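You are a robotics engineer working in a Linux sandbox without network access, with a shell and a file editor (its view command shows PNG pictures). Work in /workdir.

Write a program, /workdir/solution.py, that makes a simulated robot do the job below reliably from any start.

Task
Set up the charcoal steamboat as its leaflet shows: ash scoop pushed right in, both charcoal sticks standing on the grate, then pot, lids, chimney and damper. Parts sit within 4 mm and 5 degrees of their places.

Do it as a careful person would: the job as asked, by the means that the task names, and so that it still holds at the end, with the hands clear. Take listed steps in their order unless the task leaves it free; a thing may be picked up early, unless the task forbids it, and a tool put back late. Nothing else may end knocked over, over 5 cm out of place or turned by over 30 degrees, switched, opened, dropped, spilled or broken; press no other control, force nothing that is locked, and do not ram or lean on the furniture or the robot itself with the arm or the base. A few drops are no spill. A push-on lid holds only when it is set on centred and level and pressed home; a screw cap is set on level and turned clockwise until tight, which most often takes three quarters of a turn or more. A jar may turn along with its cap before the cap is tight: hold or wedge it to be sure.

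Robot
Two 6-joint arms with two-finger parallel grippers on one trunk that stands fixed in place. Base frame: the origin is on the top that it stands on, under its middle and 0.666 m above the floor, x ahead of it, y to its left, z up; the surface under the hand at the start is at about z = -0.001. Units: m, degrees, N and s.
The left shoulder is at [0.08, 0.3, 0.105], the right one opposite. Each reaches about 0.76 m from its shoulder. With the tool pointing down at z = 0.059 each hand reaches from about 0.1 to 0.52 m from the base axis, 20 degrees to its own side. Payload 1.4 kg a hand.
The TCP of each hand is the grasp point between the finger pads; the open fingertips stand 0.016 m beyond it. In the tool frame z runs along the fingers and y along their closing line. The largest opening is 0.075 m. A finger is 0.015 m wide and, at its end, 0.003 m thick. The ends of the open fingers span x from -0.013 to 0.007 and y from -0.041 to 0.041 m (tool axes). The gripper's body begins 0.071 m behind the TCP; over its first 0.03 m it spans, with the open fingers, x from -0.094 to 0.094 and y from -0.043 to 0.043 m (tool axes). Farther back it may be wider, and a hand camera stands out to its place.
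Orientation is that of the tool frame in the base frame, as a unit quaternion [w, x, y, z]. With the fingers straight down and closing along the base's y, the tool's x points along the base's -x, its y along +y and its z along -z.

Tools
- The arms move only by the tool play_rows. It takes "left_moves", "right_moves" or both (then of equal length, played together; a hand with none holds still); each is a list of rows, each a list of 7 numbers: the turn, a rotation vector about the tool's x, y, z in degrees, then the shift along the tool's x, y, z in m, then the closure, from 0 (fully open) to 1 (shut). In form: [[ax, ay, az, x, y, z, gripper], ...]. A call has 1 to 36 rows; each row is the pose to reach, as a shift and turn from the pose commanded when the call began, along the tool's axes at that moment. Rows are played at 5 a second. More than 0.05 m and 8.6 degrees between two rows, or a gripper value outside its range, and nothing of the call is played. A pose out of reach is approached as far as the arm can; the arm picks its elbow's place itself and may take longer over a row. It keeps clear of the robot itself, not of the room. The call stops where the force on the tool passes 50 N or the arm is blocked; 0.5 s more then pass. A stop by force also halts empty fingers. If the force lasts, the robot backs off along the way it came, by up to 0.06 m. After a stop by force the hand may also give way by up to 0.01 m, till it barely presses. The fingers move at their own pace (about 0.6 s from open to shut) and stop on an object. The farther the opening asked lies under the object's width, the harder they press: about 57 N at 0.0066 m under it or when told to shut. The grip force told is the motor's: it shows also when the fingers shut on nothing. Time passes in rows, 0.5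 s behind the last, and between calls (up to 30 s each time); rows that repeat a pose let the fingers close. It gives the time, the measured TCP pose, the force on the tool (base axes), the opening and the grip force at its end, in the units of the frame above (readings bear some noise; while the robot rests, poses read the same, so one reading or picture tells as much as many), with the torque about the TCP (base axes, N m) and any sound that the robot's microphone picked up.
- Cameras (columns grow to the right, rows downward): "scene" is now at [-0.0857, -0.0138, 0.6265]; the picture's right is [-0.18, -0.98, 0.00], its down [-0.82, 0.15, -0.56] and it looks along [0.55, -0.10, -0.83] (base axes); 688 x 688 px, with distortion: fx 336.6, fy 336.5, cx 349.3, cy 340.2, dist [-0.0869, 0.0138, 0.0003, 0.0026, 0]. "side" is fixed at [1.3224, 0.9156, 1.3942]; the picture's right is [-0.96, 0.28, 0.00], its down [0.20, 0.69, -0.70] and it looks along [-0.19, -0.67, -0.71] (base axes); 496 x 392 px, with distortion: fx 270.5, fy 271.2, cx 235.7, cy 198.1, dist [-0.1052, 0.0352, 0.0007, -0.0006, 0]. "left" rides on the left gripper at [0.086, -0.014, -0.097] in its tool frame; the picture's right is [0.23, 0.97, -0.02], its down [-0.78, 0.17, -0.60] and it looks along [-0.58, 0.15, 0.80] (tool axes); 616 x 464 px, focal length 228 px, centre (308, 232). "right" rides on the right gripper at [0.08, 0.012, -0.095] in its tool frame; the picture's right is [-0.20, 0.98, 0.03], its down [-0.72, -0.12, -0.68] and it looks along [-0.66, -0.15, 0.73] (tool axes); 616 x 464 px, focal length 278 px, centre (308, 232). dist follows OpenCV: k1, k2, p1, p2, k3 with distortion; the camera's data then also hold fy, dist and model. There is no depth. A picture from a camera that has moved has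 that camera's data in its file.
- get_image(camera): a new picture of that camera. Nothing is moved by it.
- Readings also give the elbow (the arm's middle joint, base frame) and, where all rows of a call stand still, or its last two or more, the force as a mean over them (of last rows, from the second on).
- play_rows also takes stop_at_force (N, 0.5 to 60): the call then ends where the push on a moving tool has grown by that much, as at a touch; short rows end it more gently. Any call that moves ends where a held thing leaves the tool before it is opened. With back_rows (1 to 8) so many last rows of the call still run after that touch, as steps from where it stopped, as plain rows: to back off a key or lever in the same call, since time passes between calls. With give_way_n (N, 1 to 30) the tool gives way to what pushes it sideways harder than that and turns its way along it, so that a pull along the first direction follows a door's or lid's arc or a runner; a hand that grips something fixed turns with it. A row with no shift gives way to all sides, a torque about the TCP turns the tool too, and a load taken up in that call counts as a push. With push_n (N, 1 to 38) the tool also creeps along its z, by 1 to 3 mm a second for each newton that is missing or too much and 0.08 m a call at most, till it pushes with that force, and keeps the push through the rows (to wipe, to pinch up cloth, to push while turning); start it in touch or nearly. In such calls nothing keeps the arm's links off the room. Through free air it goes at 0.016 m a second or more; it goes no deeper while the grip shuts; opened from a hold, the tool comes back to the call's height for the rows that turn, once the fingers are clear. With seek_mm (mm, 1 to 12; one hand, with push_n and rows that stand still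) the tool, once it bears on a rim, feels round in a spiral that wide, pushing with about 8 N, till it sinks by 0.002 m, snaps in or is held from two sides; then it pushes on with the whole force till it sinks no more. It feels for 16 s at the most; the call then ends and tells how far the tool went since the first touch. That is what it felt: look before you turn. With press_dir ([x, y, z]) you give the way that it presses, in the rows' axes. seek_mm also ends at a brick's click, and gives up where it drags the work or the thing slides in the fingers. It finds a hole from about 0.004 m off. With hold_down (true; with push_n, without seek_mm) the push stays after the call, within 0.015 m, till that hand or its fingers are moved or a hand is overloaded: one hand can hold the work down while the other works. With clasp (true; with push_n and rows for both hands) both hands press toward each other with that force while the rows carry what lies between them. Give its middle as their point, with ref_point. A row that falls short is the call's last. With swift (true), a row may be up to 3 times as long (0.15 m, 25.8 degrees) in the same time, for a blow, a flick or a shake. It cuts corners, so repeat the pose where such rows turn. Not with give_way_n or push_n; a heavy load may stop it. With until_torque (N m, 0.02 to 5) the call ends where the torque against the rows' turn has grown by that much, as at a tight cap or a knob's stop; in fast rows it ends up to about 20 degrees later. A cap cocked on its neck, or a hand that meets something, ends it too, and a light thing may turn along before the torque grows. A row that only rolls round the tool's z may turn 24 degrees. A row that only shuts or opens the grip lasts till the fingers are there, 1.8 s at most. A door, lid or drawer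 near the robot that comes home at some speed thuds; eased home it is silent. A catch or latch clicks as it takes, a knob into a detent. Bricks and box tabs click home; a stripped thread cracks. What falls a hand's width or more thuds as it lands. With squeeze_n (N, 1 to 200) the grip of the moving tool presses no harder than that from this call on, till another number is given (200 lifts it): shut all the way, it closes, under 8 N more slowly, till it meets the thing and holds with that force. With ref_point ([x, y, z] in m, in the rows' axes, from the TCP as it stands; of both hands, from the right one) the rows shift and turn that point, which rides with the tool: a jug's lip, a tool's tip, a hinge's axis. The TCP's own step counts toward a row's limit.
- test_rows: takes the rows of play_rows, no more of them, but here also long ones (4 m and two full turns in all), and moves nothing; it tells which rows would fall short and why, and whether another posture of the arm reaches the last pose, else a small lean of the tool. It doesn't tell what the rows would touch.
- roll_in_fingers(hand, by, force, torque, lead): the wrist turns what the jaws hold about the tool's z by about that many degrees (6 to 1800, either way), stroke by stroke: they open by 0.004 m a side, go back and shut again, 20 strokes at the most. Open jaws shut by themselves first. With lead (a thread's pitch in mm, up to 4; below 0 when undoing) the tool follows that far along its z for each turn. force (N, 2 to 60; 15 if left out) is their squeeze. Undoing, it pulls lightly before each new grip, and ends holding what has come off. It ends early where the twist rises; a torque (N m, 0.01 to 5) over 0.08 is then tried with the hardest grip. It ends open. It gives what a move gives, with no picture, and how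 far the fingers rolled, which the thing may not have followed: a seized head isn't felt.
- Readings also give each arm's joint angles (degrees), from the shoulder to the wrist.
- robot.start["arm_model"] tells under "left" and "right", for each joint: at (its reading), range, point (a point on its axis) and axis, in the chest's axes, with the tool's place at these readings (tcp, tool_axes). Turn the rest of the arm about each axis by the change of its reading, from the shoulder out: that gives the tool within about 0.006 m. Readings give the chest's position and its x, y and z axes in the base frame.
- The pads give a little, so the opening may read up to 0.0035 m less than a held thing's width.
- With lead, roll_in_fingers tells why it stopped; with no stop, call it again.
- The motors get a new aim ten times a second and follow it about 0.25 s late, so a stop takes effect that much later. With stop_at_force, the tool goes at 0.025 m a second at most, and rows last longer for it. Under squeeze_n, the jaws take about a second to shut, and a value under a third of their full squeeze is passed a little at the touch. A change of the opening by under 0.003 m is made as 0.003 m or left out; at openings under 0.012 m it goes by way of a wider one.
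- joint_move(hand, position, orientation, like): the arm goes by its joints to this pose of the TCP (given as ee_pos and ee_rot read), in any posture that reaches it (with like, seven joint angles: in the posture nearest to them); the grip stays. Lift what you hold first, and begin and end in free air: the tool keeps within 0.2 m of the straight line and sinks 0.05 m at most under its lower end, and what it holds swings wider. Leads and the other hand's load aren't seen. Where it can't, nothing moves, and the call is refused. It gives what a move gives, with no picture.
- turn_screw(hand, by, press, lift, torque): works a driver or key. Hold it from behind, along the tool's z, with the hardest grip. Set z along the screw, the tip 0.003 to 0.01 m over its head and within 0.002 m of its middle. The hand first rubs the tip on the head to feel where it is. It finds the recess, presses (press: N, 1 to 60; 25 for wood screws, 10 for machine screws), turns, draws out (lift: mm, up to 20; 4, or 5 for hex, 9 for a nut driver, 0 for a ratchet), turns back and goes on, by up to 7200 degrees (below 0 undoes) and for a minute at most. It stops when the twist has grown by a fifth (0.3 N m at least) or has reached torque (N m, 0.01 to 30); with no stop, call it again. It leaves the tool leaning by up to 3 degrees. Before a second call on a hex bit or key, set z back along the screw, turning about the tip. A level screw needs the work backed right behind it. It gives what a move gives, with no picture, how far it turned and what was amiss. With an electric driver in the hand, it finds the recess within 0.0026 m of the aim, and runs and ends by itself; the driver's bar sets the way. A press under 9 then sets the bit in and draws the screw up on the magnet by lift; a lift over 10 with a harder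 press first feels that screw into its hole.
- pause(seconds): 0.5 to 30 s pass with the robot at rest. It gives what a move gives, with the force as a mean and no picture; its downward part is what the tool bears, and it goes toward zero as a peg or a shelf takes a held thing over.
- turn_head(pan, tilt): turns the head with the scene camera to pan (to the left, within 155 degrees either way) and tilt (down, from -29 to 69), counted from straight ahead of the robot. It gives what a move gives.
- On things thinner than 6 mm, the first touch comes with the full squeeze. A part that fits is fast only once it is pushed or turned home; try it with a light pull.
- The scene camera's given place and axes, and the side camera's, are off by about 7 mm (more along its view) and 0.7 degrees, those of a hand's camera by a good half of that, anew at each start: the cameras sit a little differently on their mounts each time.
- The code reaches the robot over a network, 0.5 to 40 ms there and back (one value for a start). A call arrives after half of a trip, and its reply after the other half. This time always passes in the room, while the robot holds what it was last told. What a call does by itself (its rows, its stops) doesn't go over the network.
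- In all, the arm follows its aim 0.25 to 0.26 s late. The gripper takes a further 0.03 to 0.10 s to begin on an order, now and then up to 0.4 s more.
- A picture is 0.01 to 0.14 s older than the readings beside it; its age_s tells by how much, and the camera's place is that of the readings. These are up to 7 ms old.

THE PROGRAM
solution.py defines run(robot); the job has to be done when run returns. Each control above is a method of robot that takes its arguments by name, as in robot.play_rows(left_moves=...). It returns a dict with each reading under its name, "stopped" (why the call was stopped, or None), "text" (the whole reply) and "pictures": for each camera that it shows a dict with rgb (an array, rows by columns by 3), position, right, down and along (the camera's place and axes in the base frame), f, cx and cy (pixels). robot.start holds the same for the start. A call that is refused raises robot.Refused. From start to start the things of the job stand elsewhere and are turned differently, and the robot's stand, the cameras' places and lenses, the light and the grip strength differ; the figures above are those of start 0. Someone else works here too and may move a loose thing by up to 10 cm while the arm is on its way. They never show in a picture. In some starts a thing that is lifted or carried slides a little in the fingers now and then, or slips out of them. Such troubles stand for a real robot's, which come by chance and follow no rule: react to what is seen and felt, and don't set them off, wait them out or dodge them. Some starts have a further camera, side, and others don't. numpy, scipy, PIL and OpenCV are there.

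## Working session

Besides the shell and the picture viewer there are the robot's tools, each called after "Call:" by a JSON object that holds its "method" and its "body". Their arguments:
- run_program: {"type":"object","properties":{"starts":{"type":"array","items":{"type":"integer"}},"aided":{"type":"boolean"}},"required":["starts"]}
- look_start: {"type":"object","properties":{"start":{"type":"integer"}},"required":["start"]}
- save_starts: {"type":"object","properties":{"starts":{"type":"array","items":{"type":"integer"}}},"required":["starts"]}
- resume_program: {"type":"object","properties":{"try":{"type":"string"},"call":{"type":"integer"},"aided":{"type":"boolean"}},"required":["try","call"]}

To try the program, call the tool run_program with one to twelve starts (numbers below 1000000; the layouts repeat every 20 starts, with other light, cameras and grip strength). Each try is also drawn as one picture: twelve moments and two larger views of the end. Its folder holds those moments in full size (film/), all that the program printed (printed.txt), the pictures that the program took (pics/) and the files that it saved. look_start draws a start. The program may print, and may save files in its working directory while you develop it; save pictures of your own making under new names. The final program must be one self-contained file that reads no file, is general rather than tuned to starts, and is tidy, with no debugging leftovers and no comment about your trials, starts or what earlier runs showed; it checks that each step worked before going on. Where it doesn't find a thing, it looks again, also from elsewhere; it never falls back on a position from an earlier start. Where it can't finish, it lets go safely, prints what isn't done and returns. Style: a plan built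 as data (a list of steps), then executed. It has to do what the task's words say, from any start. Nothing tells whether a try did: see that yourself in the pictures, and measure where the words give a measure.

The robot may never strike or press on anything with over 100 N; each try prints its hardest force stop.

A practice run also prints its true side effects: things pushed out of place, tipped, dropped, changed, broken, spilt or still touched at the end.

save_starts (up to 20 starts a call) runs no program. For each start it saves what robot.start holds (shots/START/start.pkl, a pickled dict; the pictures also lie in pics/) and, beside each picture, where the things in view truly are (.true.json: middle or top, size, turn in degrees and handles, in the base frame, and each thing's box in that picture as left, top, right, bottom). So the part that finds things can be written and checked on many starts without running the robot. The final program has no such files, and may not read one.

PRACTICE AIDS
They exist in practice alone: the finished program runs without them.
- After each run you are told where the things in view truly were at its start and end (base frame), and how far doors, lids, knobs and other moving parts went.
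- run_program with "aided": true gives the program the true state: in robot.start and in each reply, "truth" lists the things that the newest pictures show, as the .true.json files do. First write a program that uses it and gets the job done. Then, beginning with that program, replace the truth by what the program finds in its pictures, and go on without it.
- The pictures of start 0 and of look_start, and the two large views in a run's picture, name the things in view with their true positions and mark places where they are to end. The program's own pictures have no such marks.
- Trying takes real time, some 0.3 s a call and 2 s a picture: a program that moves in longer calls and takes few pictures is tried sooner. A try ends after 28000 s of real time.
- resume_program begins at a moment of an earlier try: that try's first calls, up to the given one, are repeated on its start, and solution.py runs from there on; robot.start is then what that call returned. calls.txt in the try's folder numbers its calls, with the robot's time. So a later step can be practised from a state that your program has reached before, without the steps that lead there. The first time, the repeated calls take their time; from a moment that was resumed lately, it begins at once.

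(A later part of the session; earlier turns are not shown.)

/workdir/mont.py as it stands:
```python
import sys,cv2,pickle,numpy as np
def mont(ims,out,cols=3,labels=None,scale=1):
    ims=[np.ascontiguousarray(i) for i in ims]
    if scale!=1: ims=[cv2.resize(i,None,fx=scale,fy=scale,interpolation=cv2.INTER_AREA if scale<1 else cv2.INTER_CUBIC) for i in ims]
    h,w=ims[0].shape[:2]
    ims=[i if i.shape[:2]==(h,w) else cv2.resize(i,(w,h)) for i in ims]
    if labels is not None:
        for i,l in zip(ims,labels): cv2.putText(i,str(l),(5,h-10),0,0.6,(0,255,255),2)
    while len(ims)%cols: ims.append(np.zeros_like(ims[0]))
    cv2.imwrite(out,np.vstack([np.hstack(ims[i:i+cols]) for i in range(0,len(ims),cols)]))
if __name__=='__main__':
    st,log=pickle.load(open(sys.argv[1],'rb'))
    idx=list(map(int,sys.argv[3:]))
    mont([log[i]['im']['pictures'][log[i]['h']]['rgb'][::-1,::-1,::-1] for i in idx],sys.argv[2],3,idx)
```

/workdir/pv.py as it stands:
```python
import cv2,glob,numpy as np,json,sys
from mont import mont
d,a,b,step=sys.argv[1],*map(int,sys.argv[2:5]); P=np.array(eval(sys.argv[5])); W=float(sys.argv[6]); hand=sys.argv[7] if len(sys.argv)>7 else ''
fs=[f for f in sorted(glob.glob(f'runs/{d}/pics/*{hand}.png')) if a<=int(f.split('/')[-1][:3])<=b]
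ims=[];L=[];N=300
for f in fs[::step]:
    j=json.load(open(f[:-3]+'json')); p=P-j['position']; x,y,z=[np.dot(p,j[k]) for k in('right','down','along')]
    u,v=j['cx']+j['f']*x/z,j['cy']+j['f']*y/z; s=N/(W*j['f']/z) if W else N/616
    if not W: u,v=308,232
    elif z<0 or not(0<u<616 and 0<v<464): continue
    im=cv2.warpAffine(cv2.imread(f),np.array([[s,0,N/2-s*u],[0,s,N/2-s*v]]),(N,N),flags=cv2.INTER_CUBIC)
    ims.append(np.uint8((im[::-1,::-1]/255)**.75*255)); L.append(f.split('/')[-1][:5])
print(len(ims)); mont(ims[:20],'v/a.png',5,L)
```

View /workdir/v/a.png

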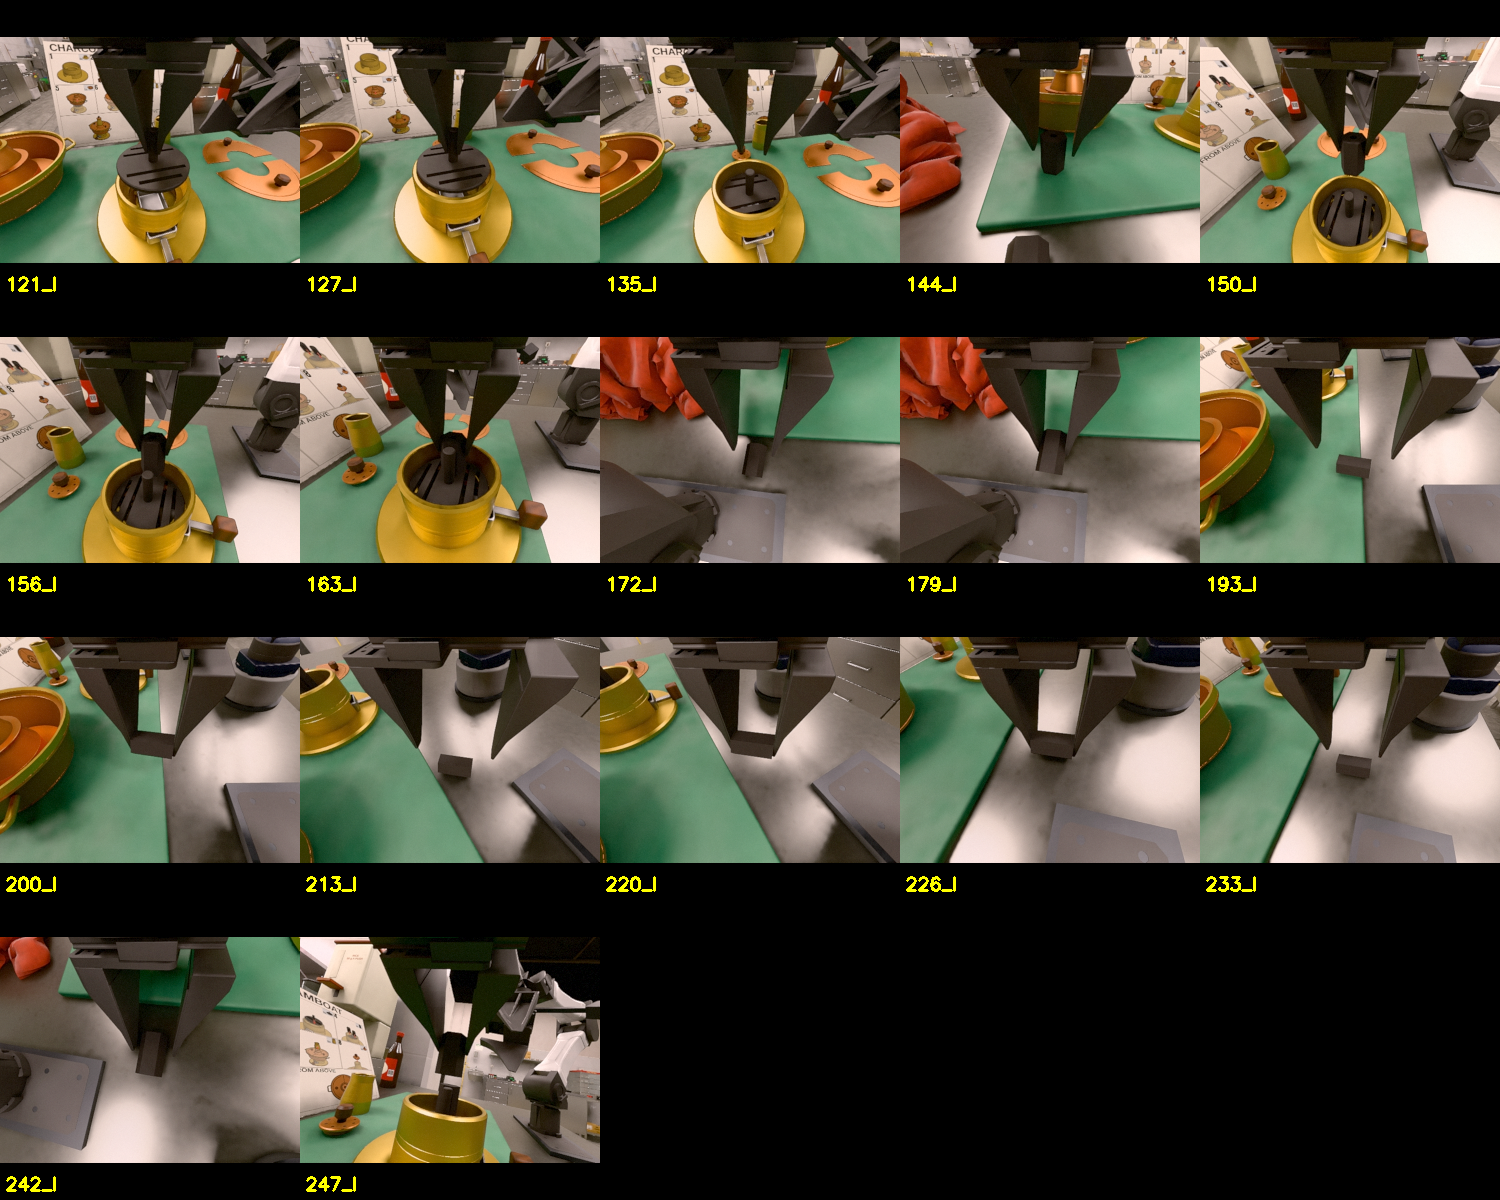

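Call:
{"method": "run_program", "body": {"starts": [110,111,112,113,114,115,116,117,118,119]}}

```text
start 110: the program ran to its end; ended at 714 s after 389 calls; force stops 0; side effects: none; picture: runs/029_start110/film.png
truly, at the start (base frame, m): ash scoop middle [0.302, -0.18, 0.024], turned -107.0 degrees; fire grate middle [0.276, 0.086, 0.034], turned -103.0 degrees; charcoal stick middle [0.181, 0.178, 0.021], turned -129.0 degrees; charcoal stick middle [0.221, 0.266, 0.032], turned -15.0 degrees; steamboat pot middle [0.437, 0.192, 0.066], turned 43.0 degrees; half lid middle [0.496, -0.337, 0.024], turned 112.0 degrees; half lid middle [0.328, -0.407, 0.024], turned -114.0 degrees; chimney middle [0.524, -0.161, 0.047], turned -138.0 degrees; damper middle [0.512, -0.065, 0.028], turned 90.0 degrees; staff t-shirt middle [0.318, 0.485, 0.044], its own corners (two of the hem, then the upper outer ends) [[0.22, 0.472, 0.004], [0.329, 0.506, 0.001], [0.239, 0.349, 0.011], [0.244, 0.545, 0.0]], the middle of its top edge [0.434, 0.456, 0.004], 12% lying open; steamboat stand middle [0.334, -0.065, 0.048], turned -88.0 degrees; steamboat board middle [0.39, -0.063, 0.005], turned -88.0 degrees; steamboat leaflet middle [0.674, -0.053, 0.127], turned -88.0 degrees
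truly, at the end (base frame, m): ash scoop middle [0.293, -0.067, 0.036], turned -89.0 degrees; fire grate middle [0.333, -0.065, 0.079], turned -88.0 degrees; charcoal stick middle [0.334, -0.087, 0.083], turned 152.0 degrees; charcoal stick middle [0.331, -0.045, 0.083], turned -149.0 degrees; steamboat pot middle [0.335, -0.065, 0.133], turned -88.0 degrees; half lid middle [0.332, -0.015, 0.153], turned -178.0 degrees; half lid middle [0.335, -0.115, 0.153], turned 1.0 degrees; chimney middle [0.335, -0.065, 0.207], turned -163.0 degrees; damper middle [0.336, -0.065, 0.254], turned 91.0 degrees; staff t-shirt middle [0.318, 0.485, 0.044], its own corners (two of the hem, then the upper outer ends) [[0.22, 0.472, 0.004], [0.329, 0.506, 0.001], [0.239, 0.349, 0.011], [0.244, 0.545, 0.0]], the middle of its top edge [0.434, 0.456, 0.004], 12% lying open; steamboat stand middle [0.334, -0.065, 0.048], turned -88.0 degrees; steamboat board middle [0.39, -0.063, 0.005], turned -88.0 degrees
Trying again, as the damper isn't where it was.
Trying again, as the damper isn't where it was.
Trying again, as the damper can't be taken where it seems to be.
The steamboat is set up.

start 111: the program ran to its end; ended at 712 s after 451 calls; force stops 0; side effects: none; picture: runs/029_start111/film.png
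truly, at the start (base frame, m): ash scoop middle [0.228, -0.143, 0.02], turned 102.0 degrees; fire grate middle [0.212, 0.179, 0.032], turned -36.0 degrees; charcoal stick middle [0.266, 0.352, 0.029], turned 171.0 degrees; charcoal stick middle [0.147, 0.42, 0.003], turned -129.0 degrees; steamboat pot middle [0.382, 0.229, 0.07], turned 50.0 degrees; half lid middle [0.379, -0.31, 0.019], turned 72.0 degrees; half lid middle [0.237, -0.292, 0.019], turned 37.0 degrees; chimney middle [0.452, -0.101, 0.048], turned 84.0 degrees; damper middle [0.429, -0.023, 0.025], turned 33.0 degrees; staff t-shirt middle [0.315, 0.555, 0.037], its own corners (two of the hem, then the upper outer ends) [[0.216, 0.555, -0.006], [0.327, 0.573, -0.008], [0.22, 0.428, 0.003], [0.249, 0.624, -0.009]], the middle of its top edge [0.427, 0.512, -0.005], 12% lying open; steamboat board middle [0.32, -0.004, -0.003], turned -95.0 degrees; steamboat leaflet middle [0.605, -0.029, 0.131], turned -95.0 degrees; steamboat stand middle [0.265, 0.0, 0.048], turned -95.0 degrees; rice wine bottle middle [0.092, 0.543, 0.126], turned -10.0 degrees
truly, at the end (base frame, m): ash scoop middle [0.224, 0.003, 0.034], turned -95.0 degrees; fire grate middle [0.266, -0.001, 0.086], turned -95.0 degrees; charcoal stick middle [0.265, -0.025, 0.091], turned 24.0 degrees; charcoal stick middle [0.266, 0.019, 0.091], turned 145.0 degrees; steamboat pot middle [0.266, 0.0, 0.151], turned 86.0 degrees; half lid middle [0.27, 0.052, 0.175], turned 175.0 degrees; half lid middle [0.26, -0.05, 0.175], turned -5.0 degrees; chimney middle [0.266, 0.0, 0.239], turned 117.0 degrees; damper middle [0.266, -0.001, 0.295], turned -32.0 degrees; staff t-shirt middle [0.315, 0.555, 0.037], its own corners (two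 of the hem, then the upper outer ends) [[0.216, 0.555, -0.006], [0.327, 0.573, -0.008], [0.22, 0.428, 0.003], [0.249, 0.624, -0.009]], the middle of its top edge [0.427, 0.512, -0.005], 12% lying open; rice wine bottle middle [0.092, 0.543, 0.126], turned -10.0 degrees; steamboat stand middle [0.265, 0.0, 0.048], turned -95.0 degrees; steamboat board middle [0.32, -0.004, -0.003], turned -95.0 degrees
Trying again, as the scoop has left the fingers.
The steamboat is set up.

start 112: the program ran to its end; ended at 651 s after 414 calls; force stops 0; side effects: none; picture: runs/029_start112/film.png
truly, at the start (base frame, m): ash scoop middle [0.276, -0.187, 0.023], turned 77.0 degrees; fire grate middle [0.265, 0.1, 0.033], turned -112.0 degrees; charcoal stick middle [0.174, 0.202, 0.01], turned 93.0 degrees; charcoal stick middle [0.252, 0.24, 0.031], turned 107.0 degrees; steamboat pot middle [0.419, 0.152, 0.065], turned -35.0 degrees; half lid middle [0.408, -0.33, 0.023], turned -105.0 degrees; half lid middle [0.264, -0.325, 0.023], turned 61.0 degrees; chimney middle [0.449, -0.21, 0.046], turned 34.0 degrees; damper middle [0.471, -0.094, 0.027], turned 63.0 degrees; staff t-shirt middle [0.347, 0.435, 0.039], its own corners (two of the hem, then the upper outer ends) [[0.256, 0.433, 0.002], [0.358, 0.452, -0.001], [0.261, 0.317, 0.01], [0.285, 0.497, -0.001]], the middle of its top edge [0.45, 0.396, 0.002], 12% lying open; carton middle [0.596, 0.404, 0.074], turned -14.0 degrees; light soy bottle middle [0.608, -0.428, 0.122], turned -169.0 degrees; steamboat board middle [0.358, -0.077, 0.004], turned -94.0 degrees; steamboat stand middle [0.305, -0.073, 0.047], turned -94.0 degrees; steamboat leaflet middle [0.618, -0.097, 0.123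], turned -94.0 degrees; peanuts jar middle [0.559, -0.569, 0.06], turned 60.0 degrees
truly, at the end (base frame, m): ash scoop middle [0.268, -0.071, 0.035], turned -94.0 degrees; fire grate middle [0.305, -0.072, 0.078], turned -94.0 degrees; charcoal stick middle [0.306, -0.055, 0.082], turned 144.0 degrees; charcoal stick middle [0.305, -0.093, 0.082], turned -36.0 degrees; steamboat pot middle [0.305, -0.072, 0.131], turned -94.0 degrees; half lid middle [0.302, -0.119, 0.15], turned -4.0 degrees; half lid middle [0.308, -0.026, 0.15], turned 175.0 degrees; chimney middle [0.306, -0.073, 0.203], turned -27.0 degrees; damper middle [0.306, -0.072, 0.249], turned 28.0 degrees; staff t-shirt middle [0.347, 0.435, 0.039], its own corners (two of the hem, then the upper outer ends) [[0.256, 0.433, 0.002], [0.358, 0.452, -0.001], [0.261, 0.317, 0.01], [0.285, 0.497, -0.001]], the middle of its top edge [0.45, 0.396, 0.002], 12% lying open; steamboat stand middle [0.305, -0.073, 0.047], turned -94.0 degrees; carton middle [0.596, 0.404, 0.074], turned -14.0 degrees; steamboat board middle [0.358, -0.077, 0.004], turned -94.0 degrees; light soy bottle middle [0.608, -0.428, 0.122], turned -169.0 degrees; peanuts jar middle [0.559, -0.569, 0.06], turned 60.0 degrees; folded staff t-shirt middle [0.206, 0.694, 0.027], turned -93.0 degrees
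The steamboat is set up.

start 113: the program ran to its end; ended at 483 s after 321 calls; force stops 0; side effects: none; picture: runs/029_start113/film.png
truly, at the start (base frame, m): ash scoop middle [0.222, -0.19, 0.016], turned 83.0 degrees; fire grate middle [0.245, 0.094, 0.025], turned -50.0 degrees; charcoal stick middle [0.132, 0.146, 0.013], turned 33.0 degrees; charcoal stick middle [0.231, 0.189, 0.023], turned 144.0 degrees; steamboat pot middle [0.385, 0.154, 0.052], turned 175.0 degrees; half lid middle [0.342, -0.327, 0.016], turned -94.0 degrees; half lid middle [0.235, -0.305, 0.016], turned -107.0 degrees; chimney middle [0.423, -0.128, 0.036], turned 67.0 degrees; damper middle [0.436, -0.07, 0.02], turned 53.0 degrees; staff t-shirt middle [0.316, 0.426, 0.034], its own corners (two of the hem, then the upper outer ends) [[0.226, 0.425, -0.002], [0.327, 0.442, -0.005], [0.229, 0.311, 0.005], [0.255, 0.488, -0.005]], the middle of its top edge [0.417, 0.385, -0.002], 12% lying open; steamboat leaflet middle [0.578, -0.11, 0.107], turned -94.0 degrees; steamboat board middle [0.318, -0.079, -0.001], turned -95.0 degrees; steamboat stand middle [0.269, -0.075, 0.037], turned -95.0 degrees
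truly, at the end (base frame, m): ash scoop middle [0.232, -0.072, 0.026], turned -95.0 degrees; fire grate middle [0.268, -0.075, 0.064], turned -96.0 degrees; charcoal stick middle [0.267, -0.094, 0.067], turned -34.0 degrees; steamboat pot middle [0.27, -0.075, 0.11], turned 86.0 degrees; half lid middle [0.266, -0.12, 0.127], turned -5.0 degrees; half lid middle [0.273, -0.03, 0.127], turned 174.0 degrees; chimney middle [0.27, -0.074, 0.174], turned 32.0 degrees; damper middle [0.27, -0.074, 0.214], turned 18.0 degrees; staff t-shirt middle [0.316, 0.426, 0.034], its own corners (two of the hem, then the upper outer ends) [[0.226, 0.425, -0.002], [0.327, 0.442, -0.005], [0.229, 0.311, 0.005], [0.255, 0.488, -0.005]], the middle of its top edge [0.417, 0.385, -0.002], 12% lying open; steamboat stand middle [0.269, -0.075, 0.037], turned -95.0 degrees; steamboat board middle [0.318, -0.079, -0.001], turned -95.0 degrees; folded staff t-shirt middle [0.181, 0.683, 0.021], turned -94.0 degrees; folded staff t-shirt middle [0.175, 0.677, 0.003], turned -97.0 degrees; steamboat leaflet middle [0.578, -0.11, 0.107], turned -94.0 degrees
The steamboat is set up.

start 114: the program ran to its end; ended at 498 s after 305 calls; force stops 0; side effects: none; picture: runs/029_start114/film.png
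truly, at the start (base frame, m): ash scoop middle [0.247, -0.238, 0.019], turned 68.0 degrees; fire grate middle [0.248, 0.046, 0.029], turned -35.0 degrees; charcoal stick middle [0.189, 0.165, 0.027], turned -28.0 degrees; charcoal stick middle [0.186, 0.227, 0.027], turned 79.0 degrees; steamboat pot middle [0.378, 0.137, 0.061], turned 58.0 degrees; half lid middle [0.432, -0.343, 0.018], turned 92.0 degrees; half lid middle [0.284, -0.367, 0.018], turned 85.0 degrees; chimney middle [0.416, -0.203, 0.042], turned 169.0 degrees; damper middle [0.434, -0.093, 0.023], turned 111.0 degrees; black vinegar bottle middle [0.491, 0.45, 0.119], turned 11.0 degrees; staff t-shirt middle [0.264, 0.415, 0.036], its own corners (two of the hem, then the upper outer ends) [[0.173, 0.404, -0.003], [0.273, 0.433, -0.005], [0.191, 0.288, 0.006], [0.196, 0.471, -0.006]], the middle of its top edge [0.372, 0.387, -0.002], 12% lying open; steamboat board middle [0.328, -0.097, -0.001], turned -88.0 degrees; steamboat stand middle [0.278, -0.099, 0.042], turned -88.0 degrees; steamboat leaflet middle [0.595, -0.093, 0.126], turned -88.0 degrees; light soy bottle middle [0.053, -0.529, 0.119], turned -124.0 degrees
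truly, at the end (base frame, m): ash scoop middle [0.241, -0.101, 0.031], turned -88.0 degrees; fire grate middle [0.279, -0.1, 0.074], turned -89.0 degrees; charcoal stick middle [0.28, -0.117, 0.078], turned -150.0 degrees; charcoal stick middle [0.278, -0.079, 0.078], turned 91.0 degrees; steamboat pot middle [0.278, -0.098, 0.128], turned 91.0 degrees; half lid middle [0.279, -0.144, 0.147], turned 1.0 degrees; half lid middle [0.276, -0.052, 0.147], turned -179.0 degrees; chimney middle [0.279, -0.098, 0.2], turned 111.0 degrees; damper middle [0.28, -0.098, 0.247], turned 51.0 degrees; staff t-shirt middle [0.264, 0.415, 0.036], its own corners (two of the hem, then the upper outer ends) [[0.173, 0.404, -0.003], [0.273, 0.433, -0.005], [0.191, 0.288, 0.006], [0.196, 0.471, -0.006]], the middle of its top edge [0.372, 0.387, -0.002], 12% lying open; black vinegar bottle middle [0.491, 0.45, 0.119], turned 11.0 degrees; light soy bottle middle [0.053, -0.529, 0.119], turned -124.0 degrees; steamboat stand middle [0.278, -0.099, 0.042], turned -88.0 degrees; steamboat board middle [0.328, -0.097, -0.001], turned -88.0 degrees; folded staff t-shirt middle [0.096, 0.659, 0.023], turned -87.0 degrees; folded staff t-shirt middle [0.091, 0.653, 0.003], turned -90.0 degrees
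The steamboat is set up.

start 115: the program ran to its end; ended at 760 s after 458 calls; force stops 0; side effects: none; picture: runs/029_start115/film.png
truly, at the start (base frame, m): ash scoop middle [0.323, -0.088, 0.024], turned -98.0 degrees; fire grate middle [0.301, 0.215, 0.034], turned -168.0 degrees; charcoal stick middle [0.301, 0.297, 0.032], turned -53.0 degrees; charcoal stick middle [0.189, 0.352, 0.02], turned 129.0 degrees; steamboat pot middle [0.451, 0.3, 0.066], turned 82.0 degrees; half lid middle [0.529, -0.279, 0.024], turned 111.0 degrees; half lid middle [0.31, -0.257, 0.024], turned -71.0 degrees; chimney middle [0.543, -0.03, 0.047], turned 176.0 degrees; damper middle [0.503, 0.09, 0.028], turned 46.0 degrees; vacuum flask middle [0.228, -0.503, 0.14], turned 61.0 degrees; steamboat stand middle [0.355, 0.04, 0.048], turned -89.0 degrees; steamboat board middle [0.409, 0.042, 0.005], turned -89.0 degrees; rice wine bottle middle [0.57, 0.56, 0.132], turned -23.0 degrees; staff t-shirt middle [0.34, 0.609, 0.045], its own corners (two of the hem, then the upper outer ends) [[0.24, 0.597, 0.004], [0.351, 0.63, 0.0], [0.258, 0.469, 0.011], [0.264, 0.671, 0.0]], the middle of its top edge [0.46, 0.577, 0.004], 12% lying open; steamboat leaflet middle [0.703, 0.04, 0.141], turned -89.0 degrees
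truly, at the end (base frame, m): ash scoop middle [0.312, 0.038, 0.036], turned -89.0 degrees; fire grate middle [0.354, 0.041, 0.079], turned 91.0 degrees; charcoal stick middle [0.357, 0.017, 0.083], turned -149.0 degrees; charcoal stick middle [0.355, 0.062, 0.083], turned -90.0 degrees; steamboat pot middle [0.353, 0.042, 0.132], turned 91.0 degrees; half lid middle [0.353, 0.094, 0.152], turned 180.0 degrees; half lid middle [0.356, -0.012, 0.152], turned 2.0 degrees; chimney middle [0.354, 0.041, 0.205], turned 176.0 degrees; damper middle [0.354, 0.04, 0.251], turned 105.0 degrees; vacuum flask middle [0.228, -0.503, 0.14], turned 61.0 degrees; staff t-shirt middle [0.34, 0.609, 0.045], its own corners (two of the hem, then the upper outer ends) [[0.24, 0.597, 0.004], [0.351, 0.63, 0.0], [0.258, 0.469, 0.011], [0.264, 0.671, 0.0]], the middle of its top edge [0.46, 0.577, 0.004], 12% lying open; rice wine bottle middle [0.57, 0.56, 0.132], turned -23.0 degrees; steamboat stand middle [0.355, 0.04, 0.048], turned -89.0 degrees; steamboat board middle [0.409, 0.042, 0.005], turned -89.0 degrees
Trying again, as the grate isn't where it was.
Trying again, as the second stick has left the fingers.
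The steamboat is set up.

start 116: the program ran to its end; ended at 545 s after 343 calls; force stops 0; side effects: none; picture: runs/029_start116/film.png
truly, at the start (base frame, m): ash scoop middle [0.27, -0.259, 0.015], turned 101.0 degrees; fire grate middle [0.226, -0.008, 0.024], turned -120.0 degrees; charcoal stick middle [0.198, 0.087, 0.022], turned 85.0 degrees; charcoal stick middle [0.087, 0.098, 0.012], turned 126.0 degrees; steamboat pot middle [0.355, 0.063, 0.051], turned 121.0 degrees; half lid middle [0.42, -0.404, 0.015], turned -96.0 degrees; half lid middle [0.307, -0.38, 0.015], turned 95.0 degrees; chimney middle [0.446, -0.273, 0.035], turned 178.0 degrees; damper middle [0.464, -0.069, 0.019], turned -87.0 degrees; staff t-shirt middle [0.245, 0.355, 0.032], its own corners (two of the hem, then the upper outer ends) [[0.158, 0.338, -0.003], [0.253, 0.373, -0.005], [0.181, 0.228, 0.004], [0.175, 0.404, -0.006]], the middle of its top edge [0.35, 0.334, -0.002], 12% lying open; steamboat board middle [0.337, -0.133, -0.002], turned -85.0 degrees; steamboat stand middle [0.286, -0.138, 0.035], turned -85.0 degrees; steamboat leaflet middle [0.589, -0.111, 0.106], turned -85.0 degrees; light soy bottle middle [0.166, -0.622, 0.114], turned -121.0 degrees; noodle press leaflet middle [0.475, 0.504, -0.181], turned -85.0 degrees; jug middle [0.823, -0.141, 0.143], turned -125.0 degrees
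truly, at the end (base frame, m): ash scoop middle [0.251, -0.142, 0.025], turned -85.0 degrees; fire grate middle [0.286, -0.138, 0.062], turned 95.0 degrees; charcoal stick middle [0.287, -0.157, 0.065], turned 36.0 degrees; charcoal stick middle [0.285, -0.12, 0.065], turned -145.0 degrees; steamboat pot middle [0.286, -0.139, 0.108], turned 95.0 degrees; half lid middle [0.291, -0.183, 0.124], turned 5.0 degrees; half lid middle [0.282, -0.093, 0.124], turned -175.0 degrees; chimney middle [0.286, -0.138, 0.169], turned 121.0 degrees; damper middle [0.287, -0.137, 0.209], turned -49.0 degrees; staff t-shirt middle [0.245, 0.355, 0.032], its own corners (two of the hem, then the upper outer ends) [[0.158, 0.338, -0.003], [0.253, 0.373, -0.005], [0.181, 0.228, 0.004], [0.175, 0.404, -0.006]], the middle of its top edge [0.35, 0.334, -0.002], 12% lying open; steamboat stand middle [0.286, -0.138, 0.035], turned -85.0 degrees; light soy bottle middle [0.166, -0.622, 0.114], turned -121.0 degrees; steamboat board middle [0.337, -0.133, -0.002], turned -85.0 degrees; folded staff t-shirt middle [0.069, 0.58, 0.019], turned -84.0 degrees; folded staff t-shirt middle [0.064, 0.574, 0.002], turned -86.0 degrees; steamboat leaflet middle [0.589, -0.111, 0.106], turned -85.0 degrees
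The steamboat is set up.

start 117: the program ran to its end; ended at 522 s after 340 calls; force stops 0; side effects: none; picture: runs/029_start117/film.png
truly, at the start (base frame, m): ash scoop middle [0.282, -0.175, 0.018], turned 80.0 degrees; fire grate middle [0.27, 0.112, 0.027], turned -70.0 degrees; charcoal stick middle [0.163, 0.209, 0.006], turned -67.0 degrees; charcoal stick middle [0.22, 0.301, 0.025], turned 95.0 degrees; steamboat pot middle [0.437, 0.187, 0.058], turned -67.0 degrees; half lid middle [0.429, -0.341, 0.017], turned -62.0 degrees; half lid middle [0.294, -0.332, 0.017], turned 87.0 degrees; chimney middle [0.469, -0.127, 0.04], turned -131.0 degrees; damper middle [0.487, -0.03, 0.022], turned -55.0 degrees; staff t-shirt middle [0.348, 0.508, 0.037], its own corners (two of the hem, then the upper outer ends) [[0.25, 0.505, -0.002], [0.36, 0.527, -0.005], [0.257, 0.38, 0.005], [0.28, 0.574, -0.006]], the middle of its top edge [0.46, 0.467, -0.002], 12% lying open; steamboat board middle [0.367, -0.042, -0.001], turned -94.0 degrees; peanuts jar middle [0.597, -0.496, 0.06], turned 84.0 degrees; steamboat stand middle [0.311, -0.039, 0.04], turned -94.0 degrees; steamboat leaflet middle [0.648, -0.075, 0.114], turned -93.0 degrees
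truly, at the end (base frame, m): ash scoop middle [0.269, -0.035, 0.029], turned -93.0 degrees; fire grate middle [0.313, -0.039, 0.071], turned -94.0 degrees; charcoal stick middle [0.313, -0.019, 0.074], turned 86.0 degrees; charcoal stick middle [0.311, -0.061, 0.074], turned -34.0 degrees; steamboat pot middle [0.312, -0.037, 0.122], turned -94.0 degrees; half lid middle [0.307, -0.089, 0.141], turned -4.0 degrees; half lid middle [0.315, 0.016, 0.141], turned 176.0 degrees; chimney middle [0.312, -0.038, 0.192], turned -166.0 degrees; damper middle [0.313, -0.038, 0.236], turned -56.0 degrees; staff t-shirt middle [0.348, 0.508, 0.037], its own corners (two of the hem, then the upper outer ends) [[0.25, 0.505, -0.002], [0.36, 0.527, -0.005], [0.257, 0.38, 0.005], [0.28, 0.574, -0.006]], the middle of its top edge [0.46, 0.467, -0.002], 12% lying open; steamboat stand middle [0.311, -0.039, 0.04], turned -94.0 degrees; steamboat board middle [0.367, -0.042, -0.001], turned -94.0 degrees; peanuts jar middle [0.597, -0.496, 0.06], turned 84.0 degrees
The steamboat is set up.

start 118: the program ran to its end; ended at 567 s after 366 calls; force stops 0; side effects: none; picture: runs/029_start118/film.png
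truly, at the start (base frame, m): ash scoop middle [0.268, -0.132, 0.02], turned 90.0 degrees; fire grate middle [0.232, 0.142, 0.029], turned 103.0 degrees; charcoal stick middle [0.127, 0.246, 0.01], turned 92.0 degrees; charcoal stick middle [0.215, 0.296, 0.027], turned 24.0 degrees; steamboat pot middle [0.384, 0.204, 0.056], turned -47.0 degrees; half lid middle [0.421, -0.225, 0.02], turned 108.0 degrees; half lid middle [0.296, -0.249, 0.02], turned 93.0 degrees; chimney middle [0.427, -0.084, 0.04], turned -166.0 degrees; damper middle [0.431, 0.02, 0.024], turned -167.0 degrees; staff t-shirt middle [0.259, 0.48, 0.036], its own corners (two of the hem, then the upper outer ends) [[0.172, 0.466, 0.002], [0.268, 0.498, 0.0], [0.192, 0.356, 0.009], [0.192, 0.531, -0.001]], the middle of its top edge [0.363, 0.456, 0.002], 12% lying open; steamboat board middle [0.333, -0.008, 0.003], turned -87.0 degrees; steamboat stand middle [0.284, -0.011, 0.041], turned -87.0 degrees; steamboat leaflet middle [0.585, 0.006, 0.111], turned -87.0 degrees; food tin middle [0.081, 0.494, 0.051], turned 132.0 degrees
truly, at the end (base frame, m): ash scoop middle [0.248, -0.013, 0.03], turned -87.0 degrees; fire grate middle [0.283, -0.01, 0.068], turned 93.0 degrees; charcoal stick middle [0.283, 0.008, 0.071], turned -29.0 degrees; charcoal stick middle [0.284, -0.032, 0.071], turned -148.0 degrees; steamboat pot middle [0.285, -0.01, 0.114], turned -87.0 degrees; half lid middle [0.281, 0.034, 0.131], turned -178.0 degrees; half lid middle [0.288, -0.054, 0.131], turned 2.0 degrees; chimney middle [0.284, -0.01, 0.177], turned 166.0 degrees; damper middle [0.284, -0.011, 0.218], turned -164.0 degrees; staff t-shirt middle [0.259, 0.48, 0.036], its own corners (two of the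 hem, then the upper outer ends) [[0.172, 0.466, 0.002], [0.268, 0.498, 0.0], [0.192, 0.356, 0.009], [0.192, 0.531, -0.001]], the middle of its top edge [0.363, 0.456, 0.002], 12% lying open; food tin middle [0.081, 0.494, 0.051], turned 132.0 degrees; steamboat stand middle [0.284, -0.011, 0.041], turned -87.0 degrees; steamboat board middle [0.333, -0.008, 0.003], turned -87.0 degrees; folded staff t-shirt middle [0.092, 0.709, 0.024], turned -86.0 degrees; folded staff t-shirt middle [0.087, 0.703, 0.007], turned -88.0 degrees
Trying again, as the scoop isn't where it was.
The steamboat is set up.

start 119: the program ran to its end; ended at 697 s after 403 calls; force stops 0; side effects: none; picture: runs/029_start119/film.png
truly, at the start (base frame, m): ash scoop middle [0.306, -0.168, 0.014], turned 90.0 degrees; fire grate middle [0.249, 0.111, 0.023], turned 95.0 degrees; charcoal stick middle [0.24, 0.185, 0.021], turned 100.0 degrees; charcoal stick middle [0.066, 0.16, 0.011], turned -30.0 degrees; steamboat pot middle [0.402, 0.178, 0.05], turned 94.0 degrees; half lid middle [0.453, -0.272, 0.014], turned -95.0 degrees; half lid middle [0.299, -0.3, 0.014], turned -112.0 degrees; chimney middle [0.47, -0.139, 0.034], turned -122.0 degrees; damper middle [0.448, 0.002, 0.018], turned 116.0 degrees; staff t-shirt middle [0.254, 0.475, 0.033], its own corners (two of the hem, then the upper outer ends) [[0.163, 0.456, -0.004], [0.262, 0.494, -0.007], [0.19, 0.341, 0.003], [0.18, 0.525, -0.007]], the middle of its top edge [0.365, 0.455, -0.004], 12% lying open; steamboat stand middle [0.311, -0.04, 0.035], turned -84.0 degrees; spray bottle middle [0.67, -0.395, 0.123], turned 77.0 degrees; steamboat board middle [0.36, -0.034, -0.003], turned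 -84.0 degrees; steamboat leaflet middle [0.63, -0.025, 0.104], turned -84.0 degrees
truly, at the end (base frame, m): ash scoop middle [0.271, -0.045, 0.024], turned -84.0 degrees; fire grate middle [0.312, -0.04, 0.062], turned 96.0 degrees; charcoal stick middle [0.313, -0.061, 0.065], turned 36.0 degrees; charcoal stick middle [0.31, -0.019, 0.065], turned 96.0 degrees; steamboat pot middle [0.309, -0.04, 0.108], turned 95.0 degrees; half lid middle [0.315, -0.089, 0.125], turned 6.0 degrees; half lid middle [0.303, 0.011, 0.125], turned -173.0 degrees; chimney middle [0.31, -0.039, 0.171], turned -176.0 degrees; damper middle [0.311, -0.04, 0.212], turned 5.0 degrees; staff t-shirt middle [0.254, 0.475, 0.033], its own corners (two of the hem, then the upper outer ends) [[0.163, 0.456, -0.004], [0.262, 0.494, -0.007], [0.19, 0.341, 0.003], [0.18, 0.525, -0.007]], the middle of its top edge [0.365, 0.455, -0.004], 12% lying open; steamboat stand middle [0.311, -0.04, 0.035], turned -84.0 degrees; steamboat board middle [0.36, -0.034, -0.003], turned -84.0 degrees; spray bottle middle [0.67, -0.395, 0.123], turned 77.0 degrees; folded staff t-shirt middle [0.065, 0.706, 0.019], turned -82.0 degrees
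Trying again, as the damper has left the fingers.
The steamboat is set up.
```

```bash
cd /workdir && python - <<'EOF'
import cv2,glob,numpy as np
from mont import mont
ims=[];L=[]
for d in sorted(glob.glob('runs/021_*')+glob.glob('runs/029_*')):
    im=cv2.imread(sorted(glob.glob(d+'/film/*.png'))[-1]); h,w=im.shape[:2]
    ims.append(cv2.resize(im[int(.22*h):int(.8*h),int(.05*w):int(.95*w)],(330,213),interpolation=cv2.INTER_AREA)); L.append(d[-3:])
mont(ims,'v/b.png',5,L)
EOF
python pv.py 029_start110 322 375 1 "(0,0,0)" 0
```

```text
24
```

View /workdir/v/b.png

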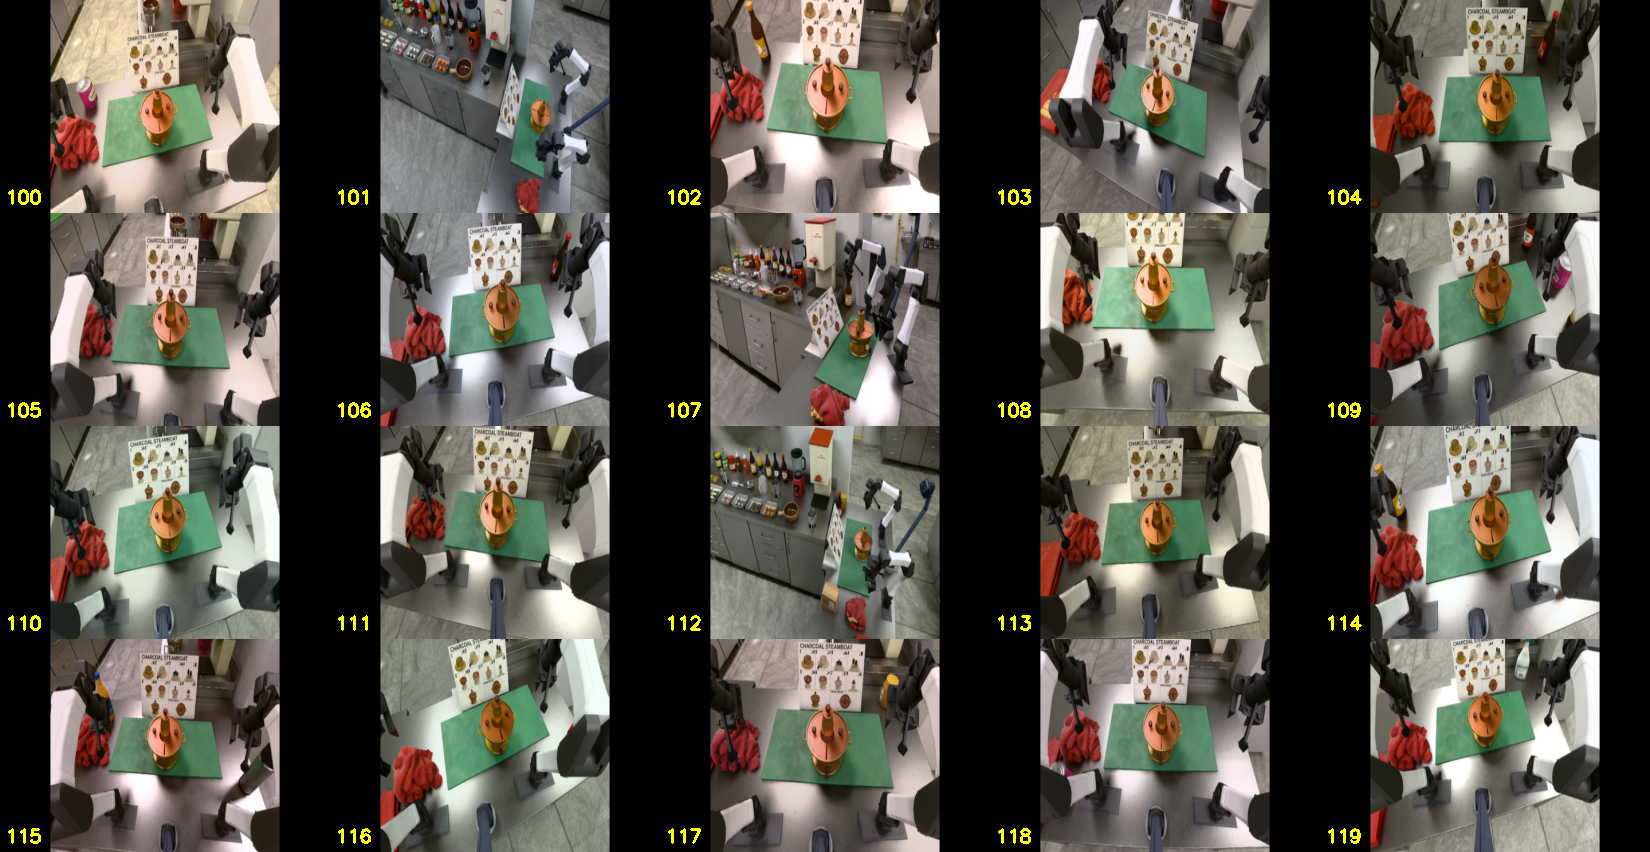

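View /workdir/v/a.png

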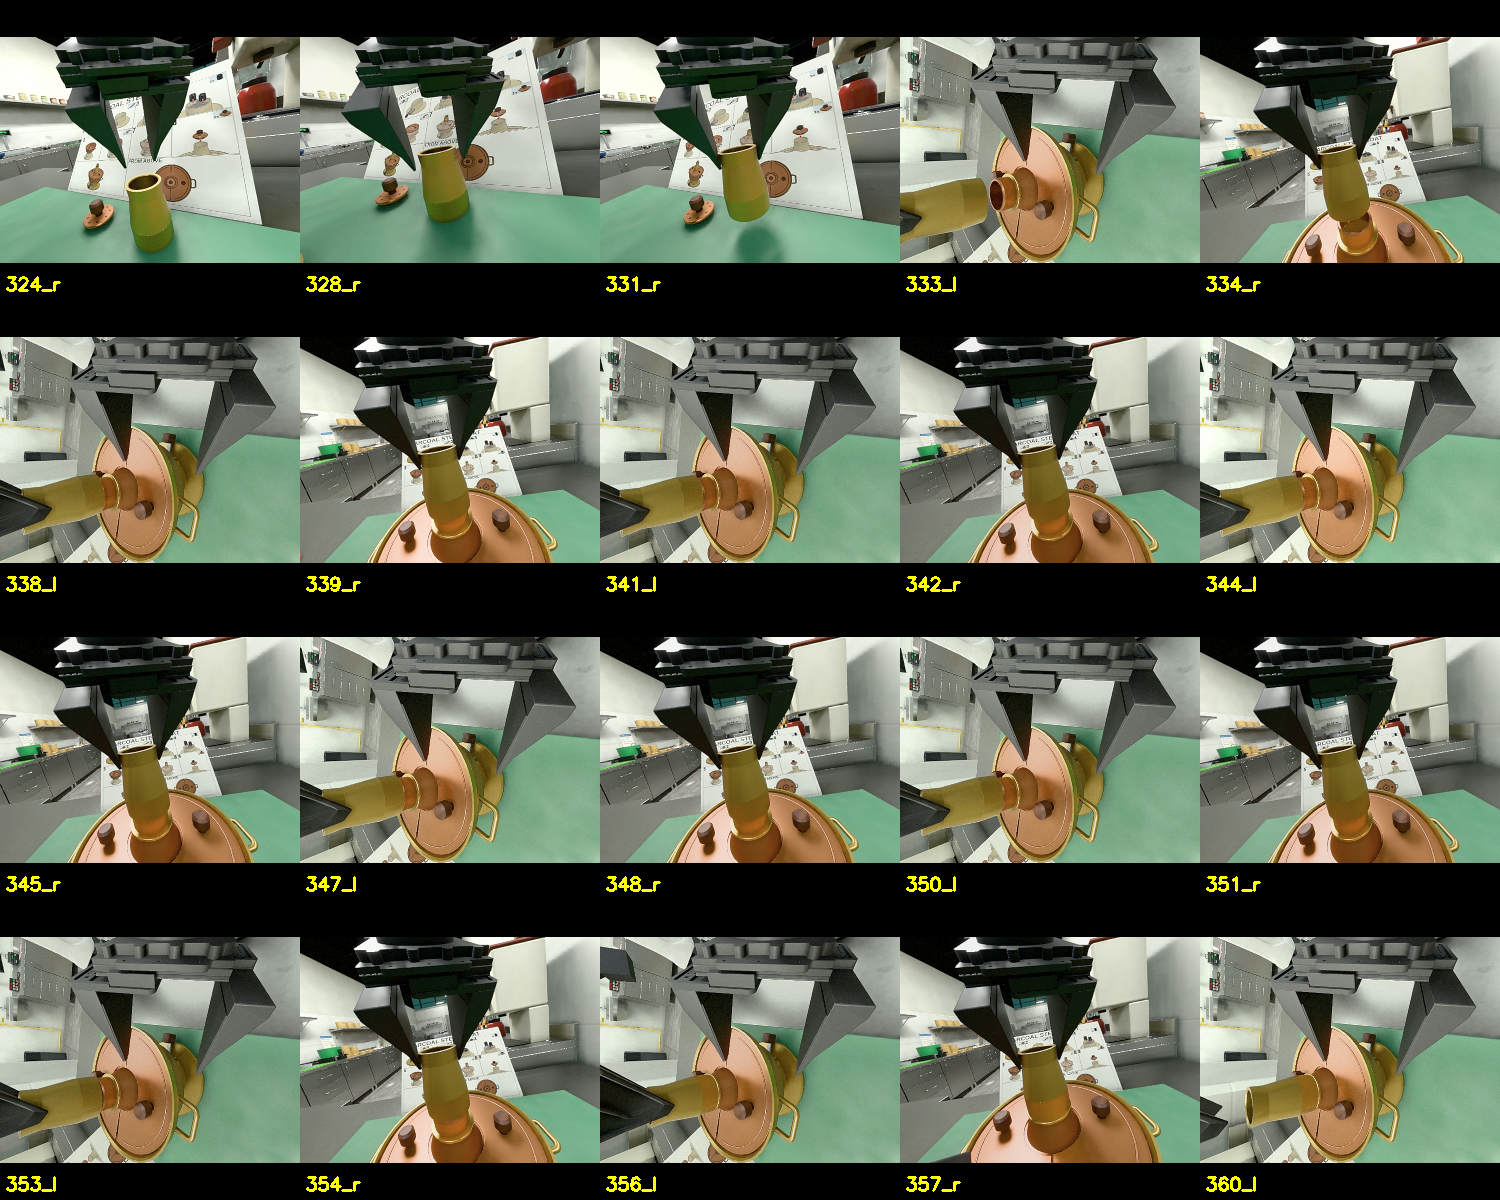

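```bash
cd /workdir && awk '{d=$2-p; p=$2; if (d>12) printf "%s:%.0f ", $1, d}' runs/029_start110/calls.txt; echo; python pv.py 029_start110 188 245 1 "(0,0,0)" 0
```

```text
25:23 229:18 286:15 335:34 344:34 
30
```

View /workdir/v/a.png

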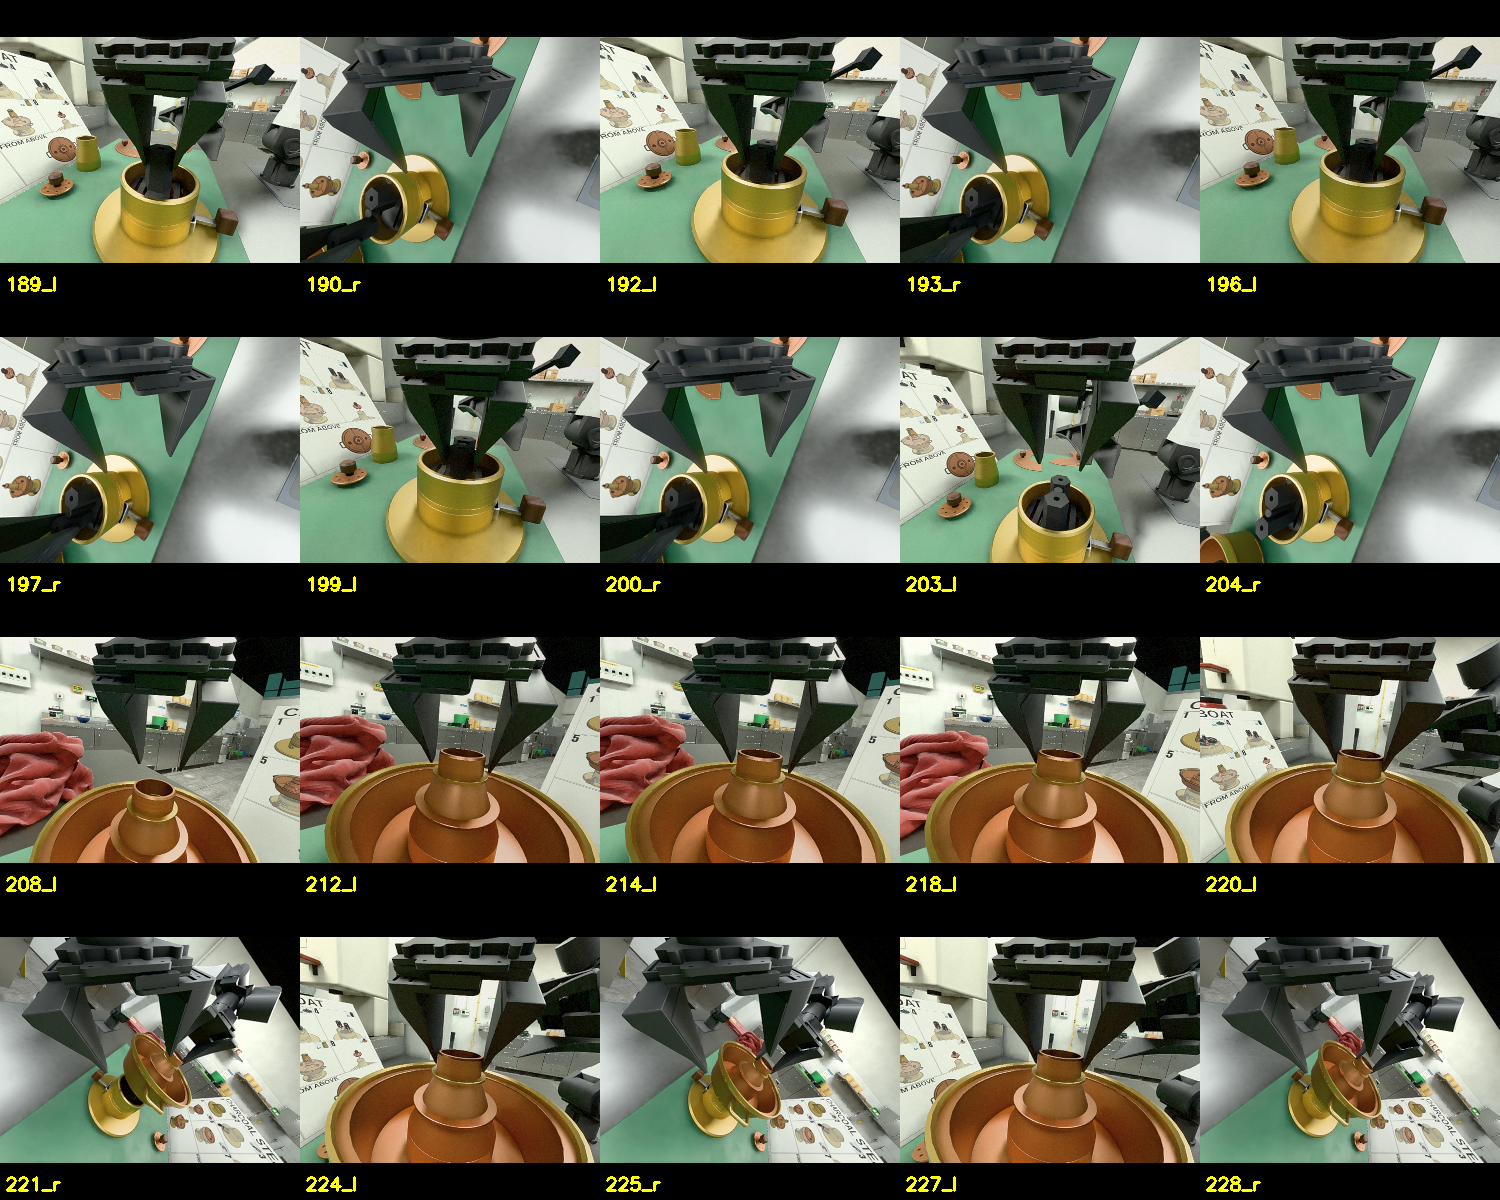

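```bash
cd /workdir && python pv.py 029_start110 362 440 1 "(0,0,0)" 0
```

```text
28
```

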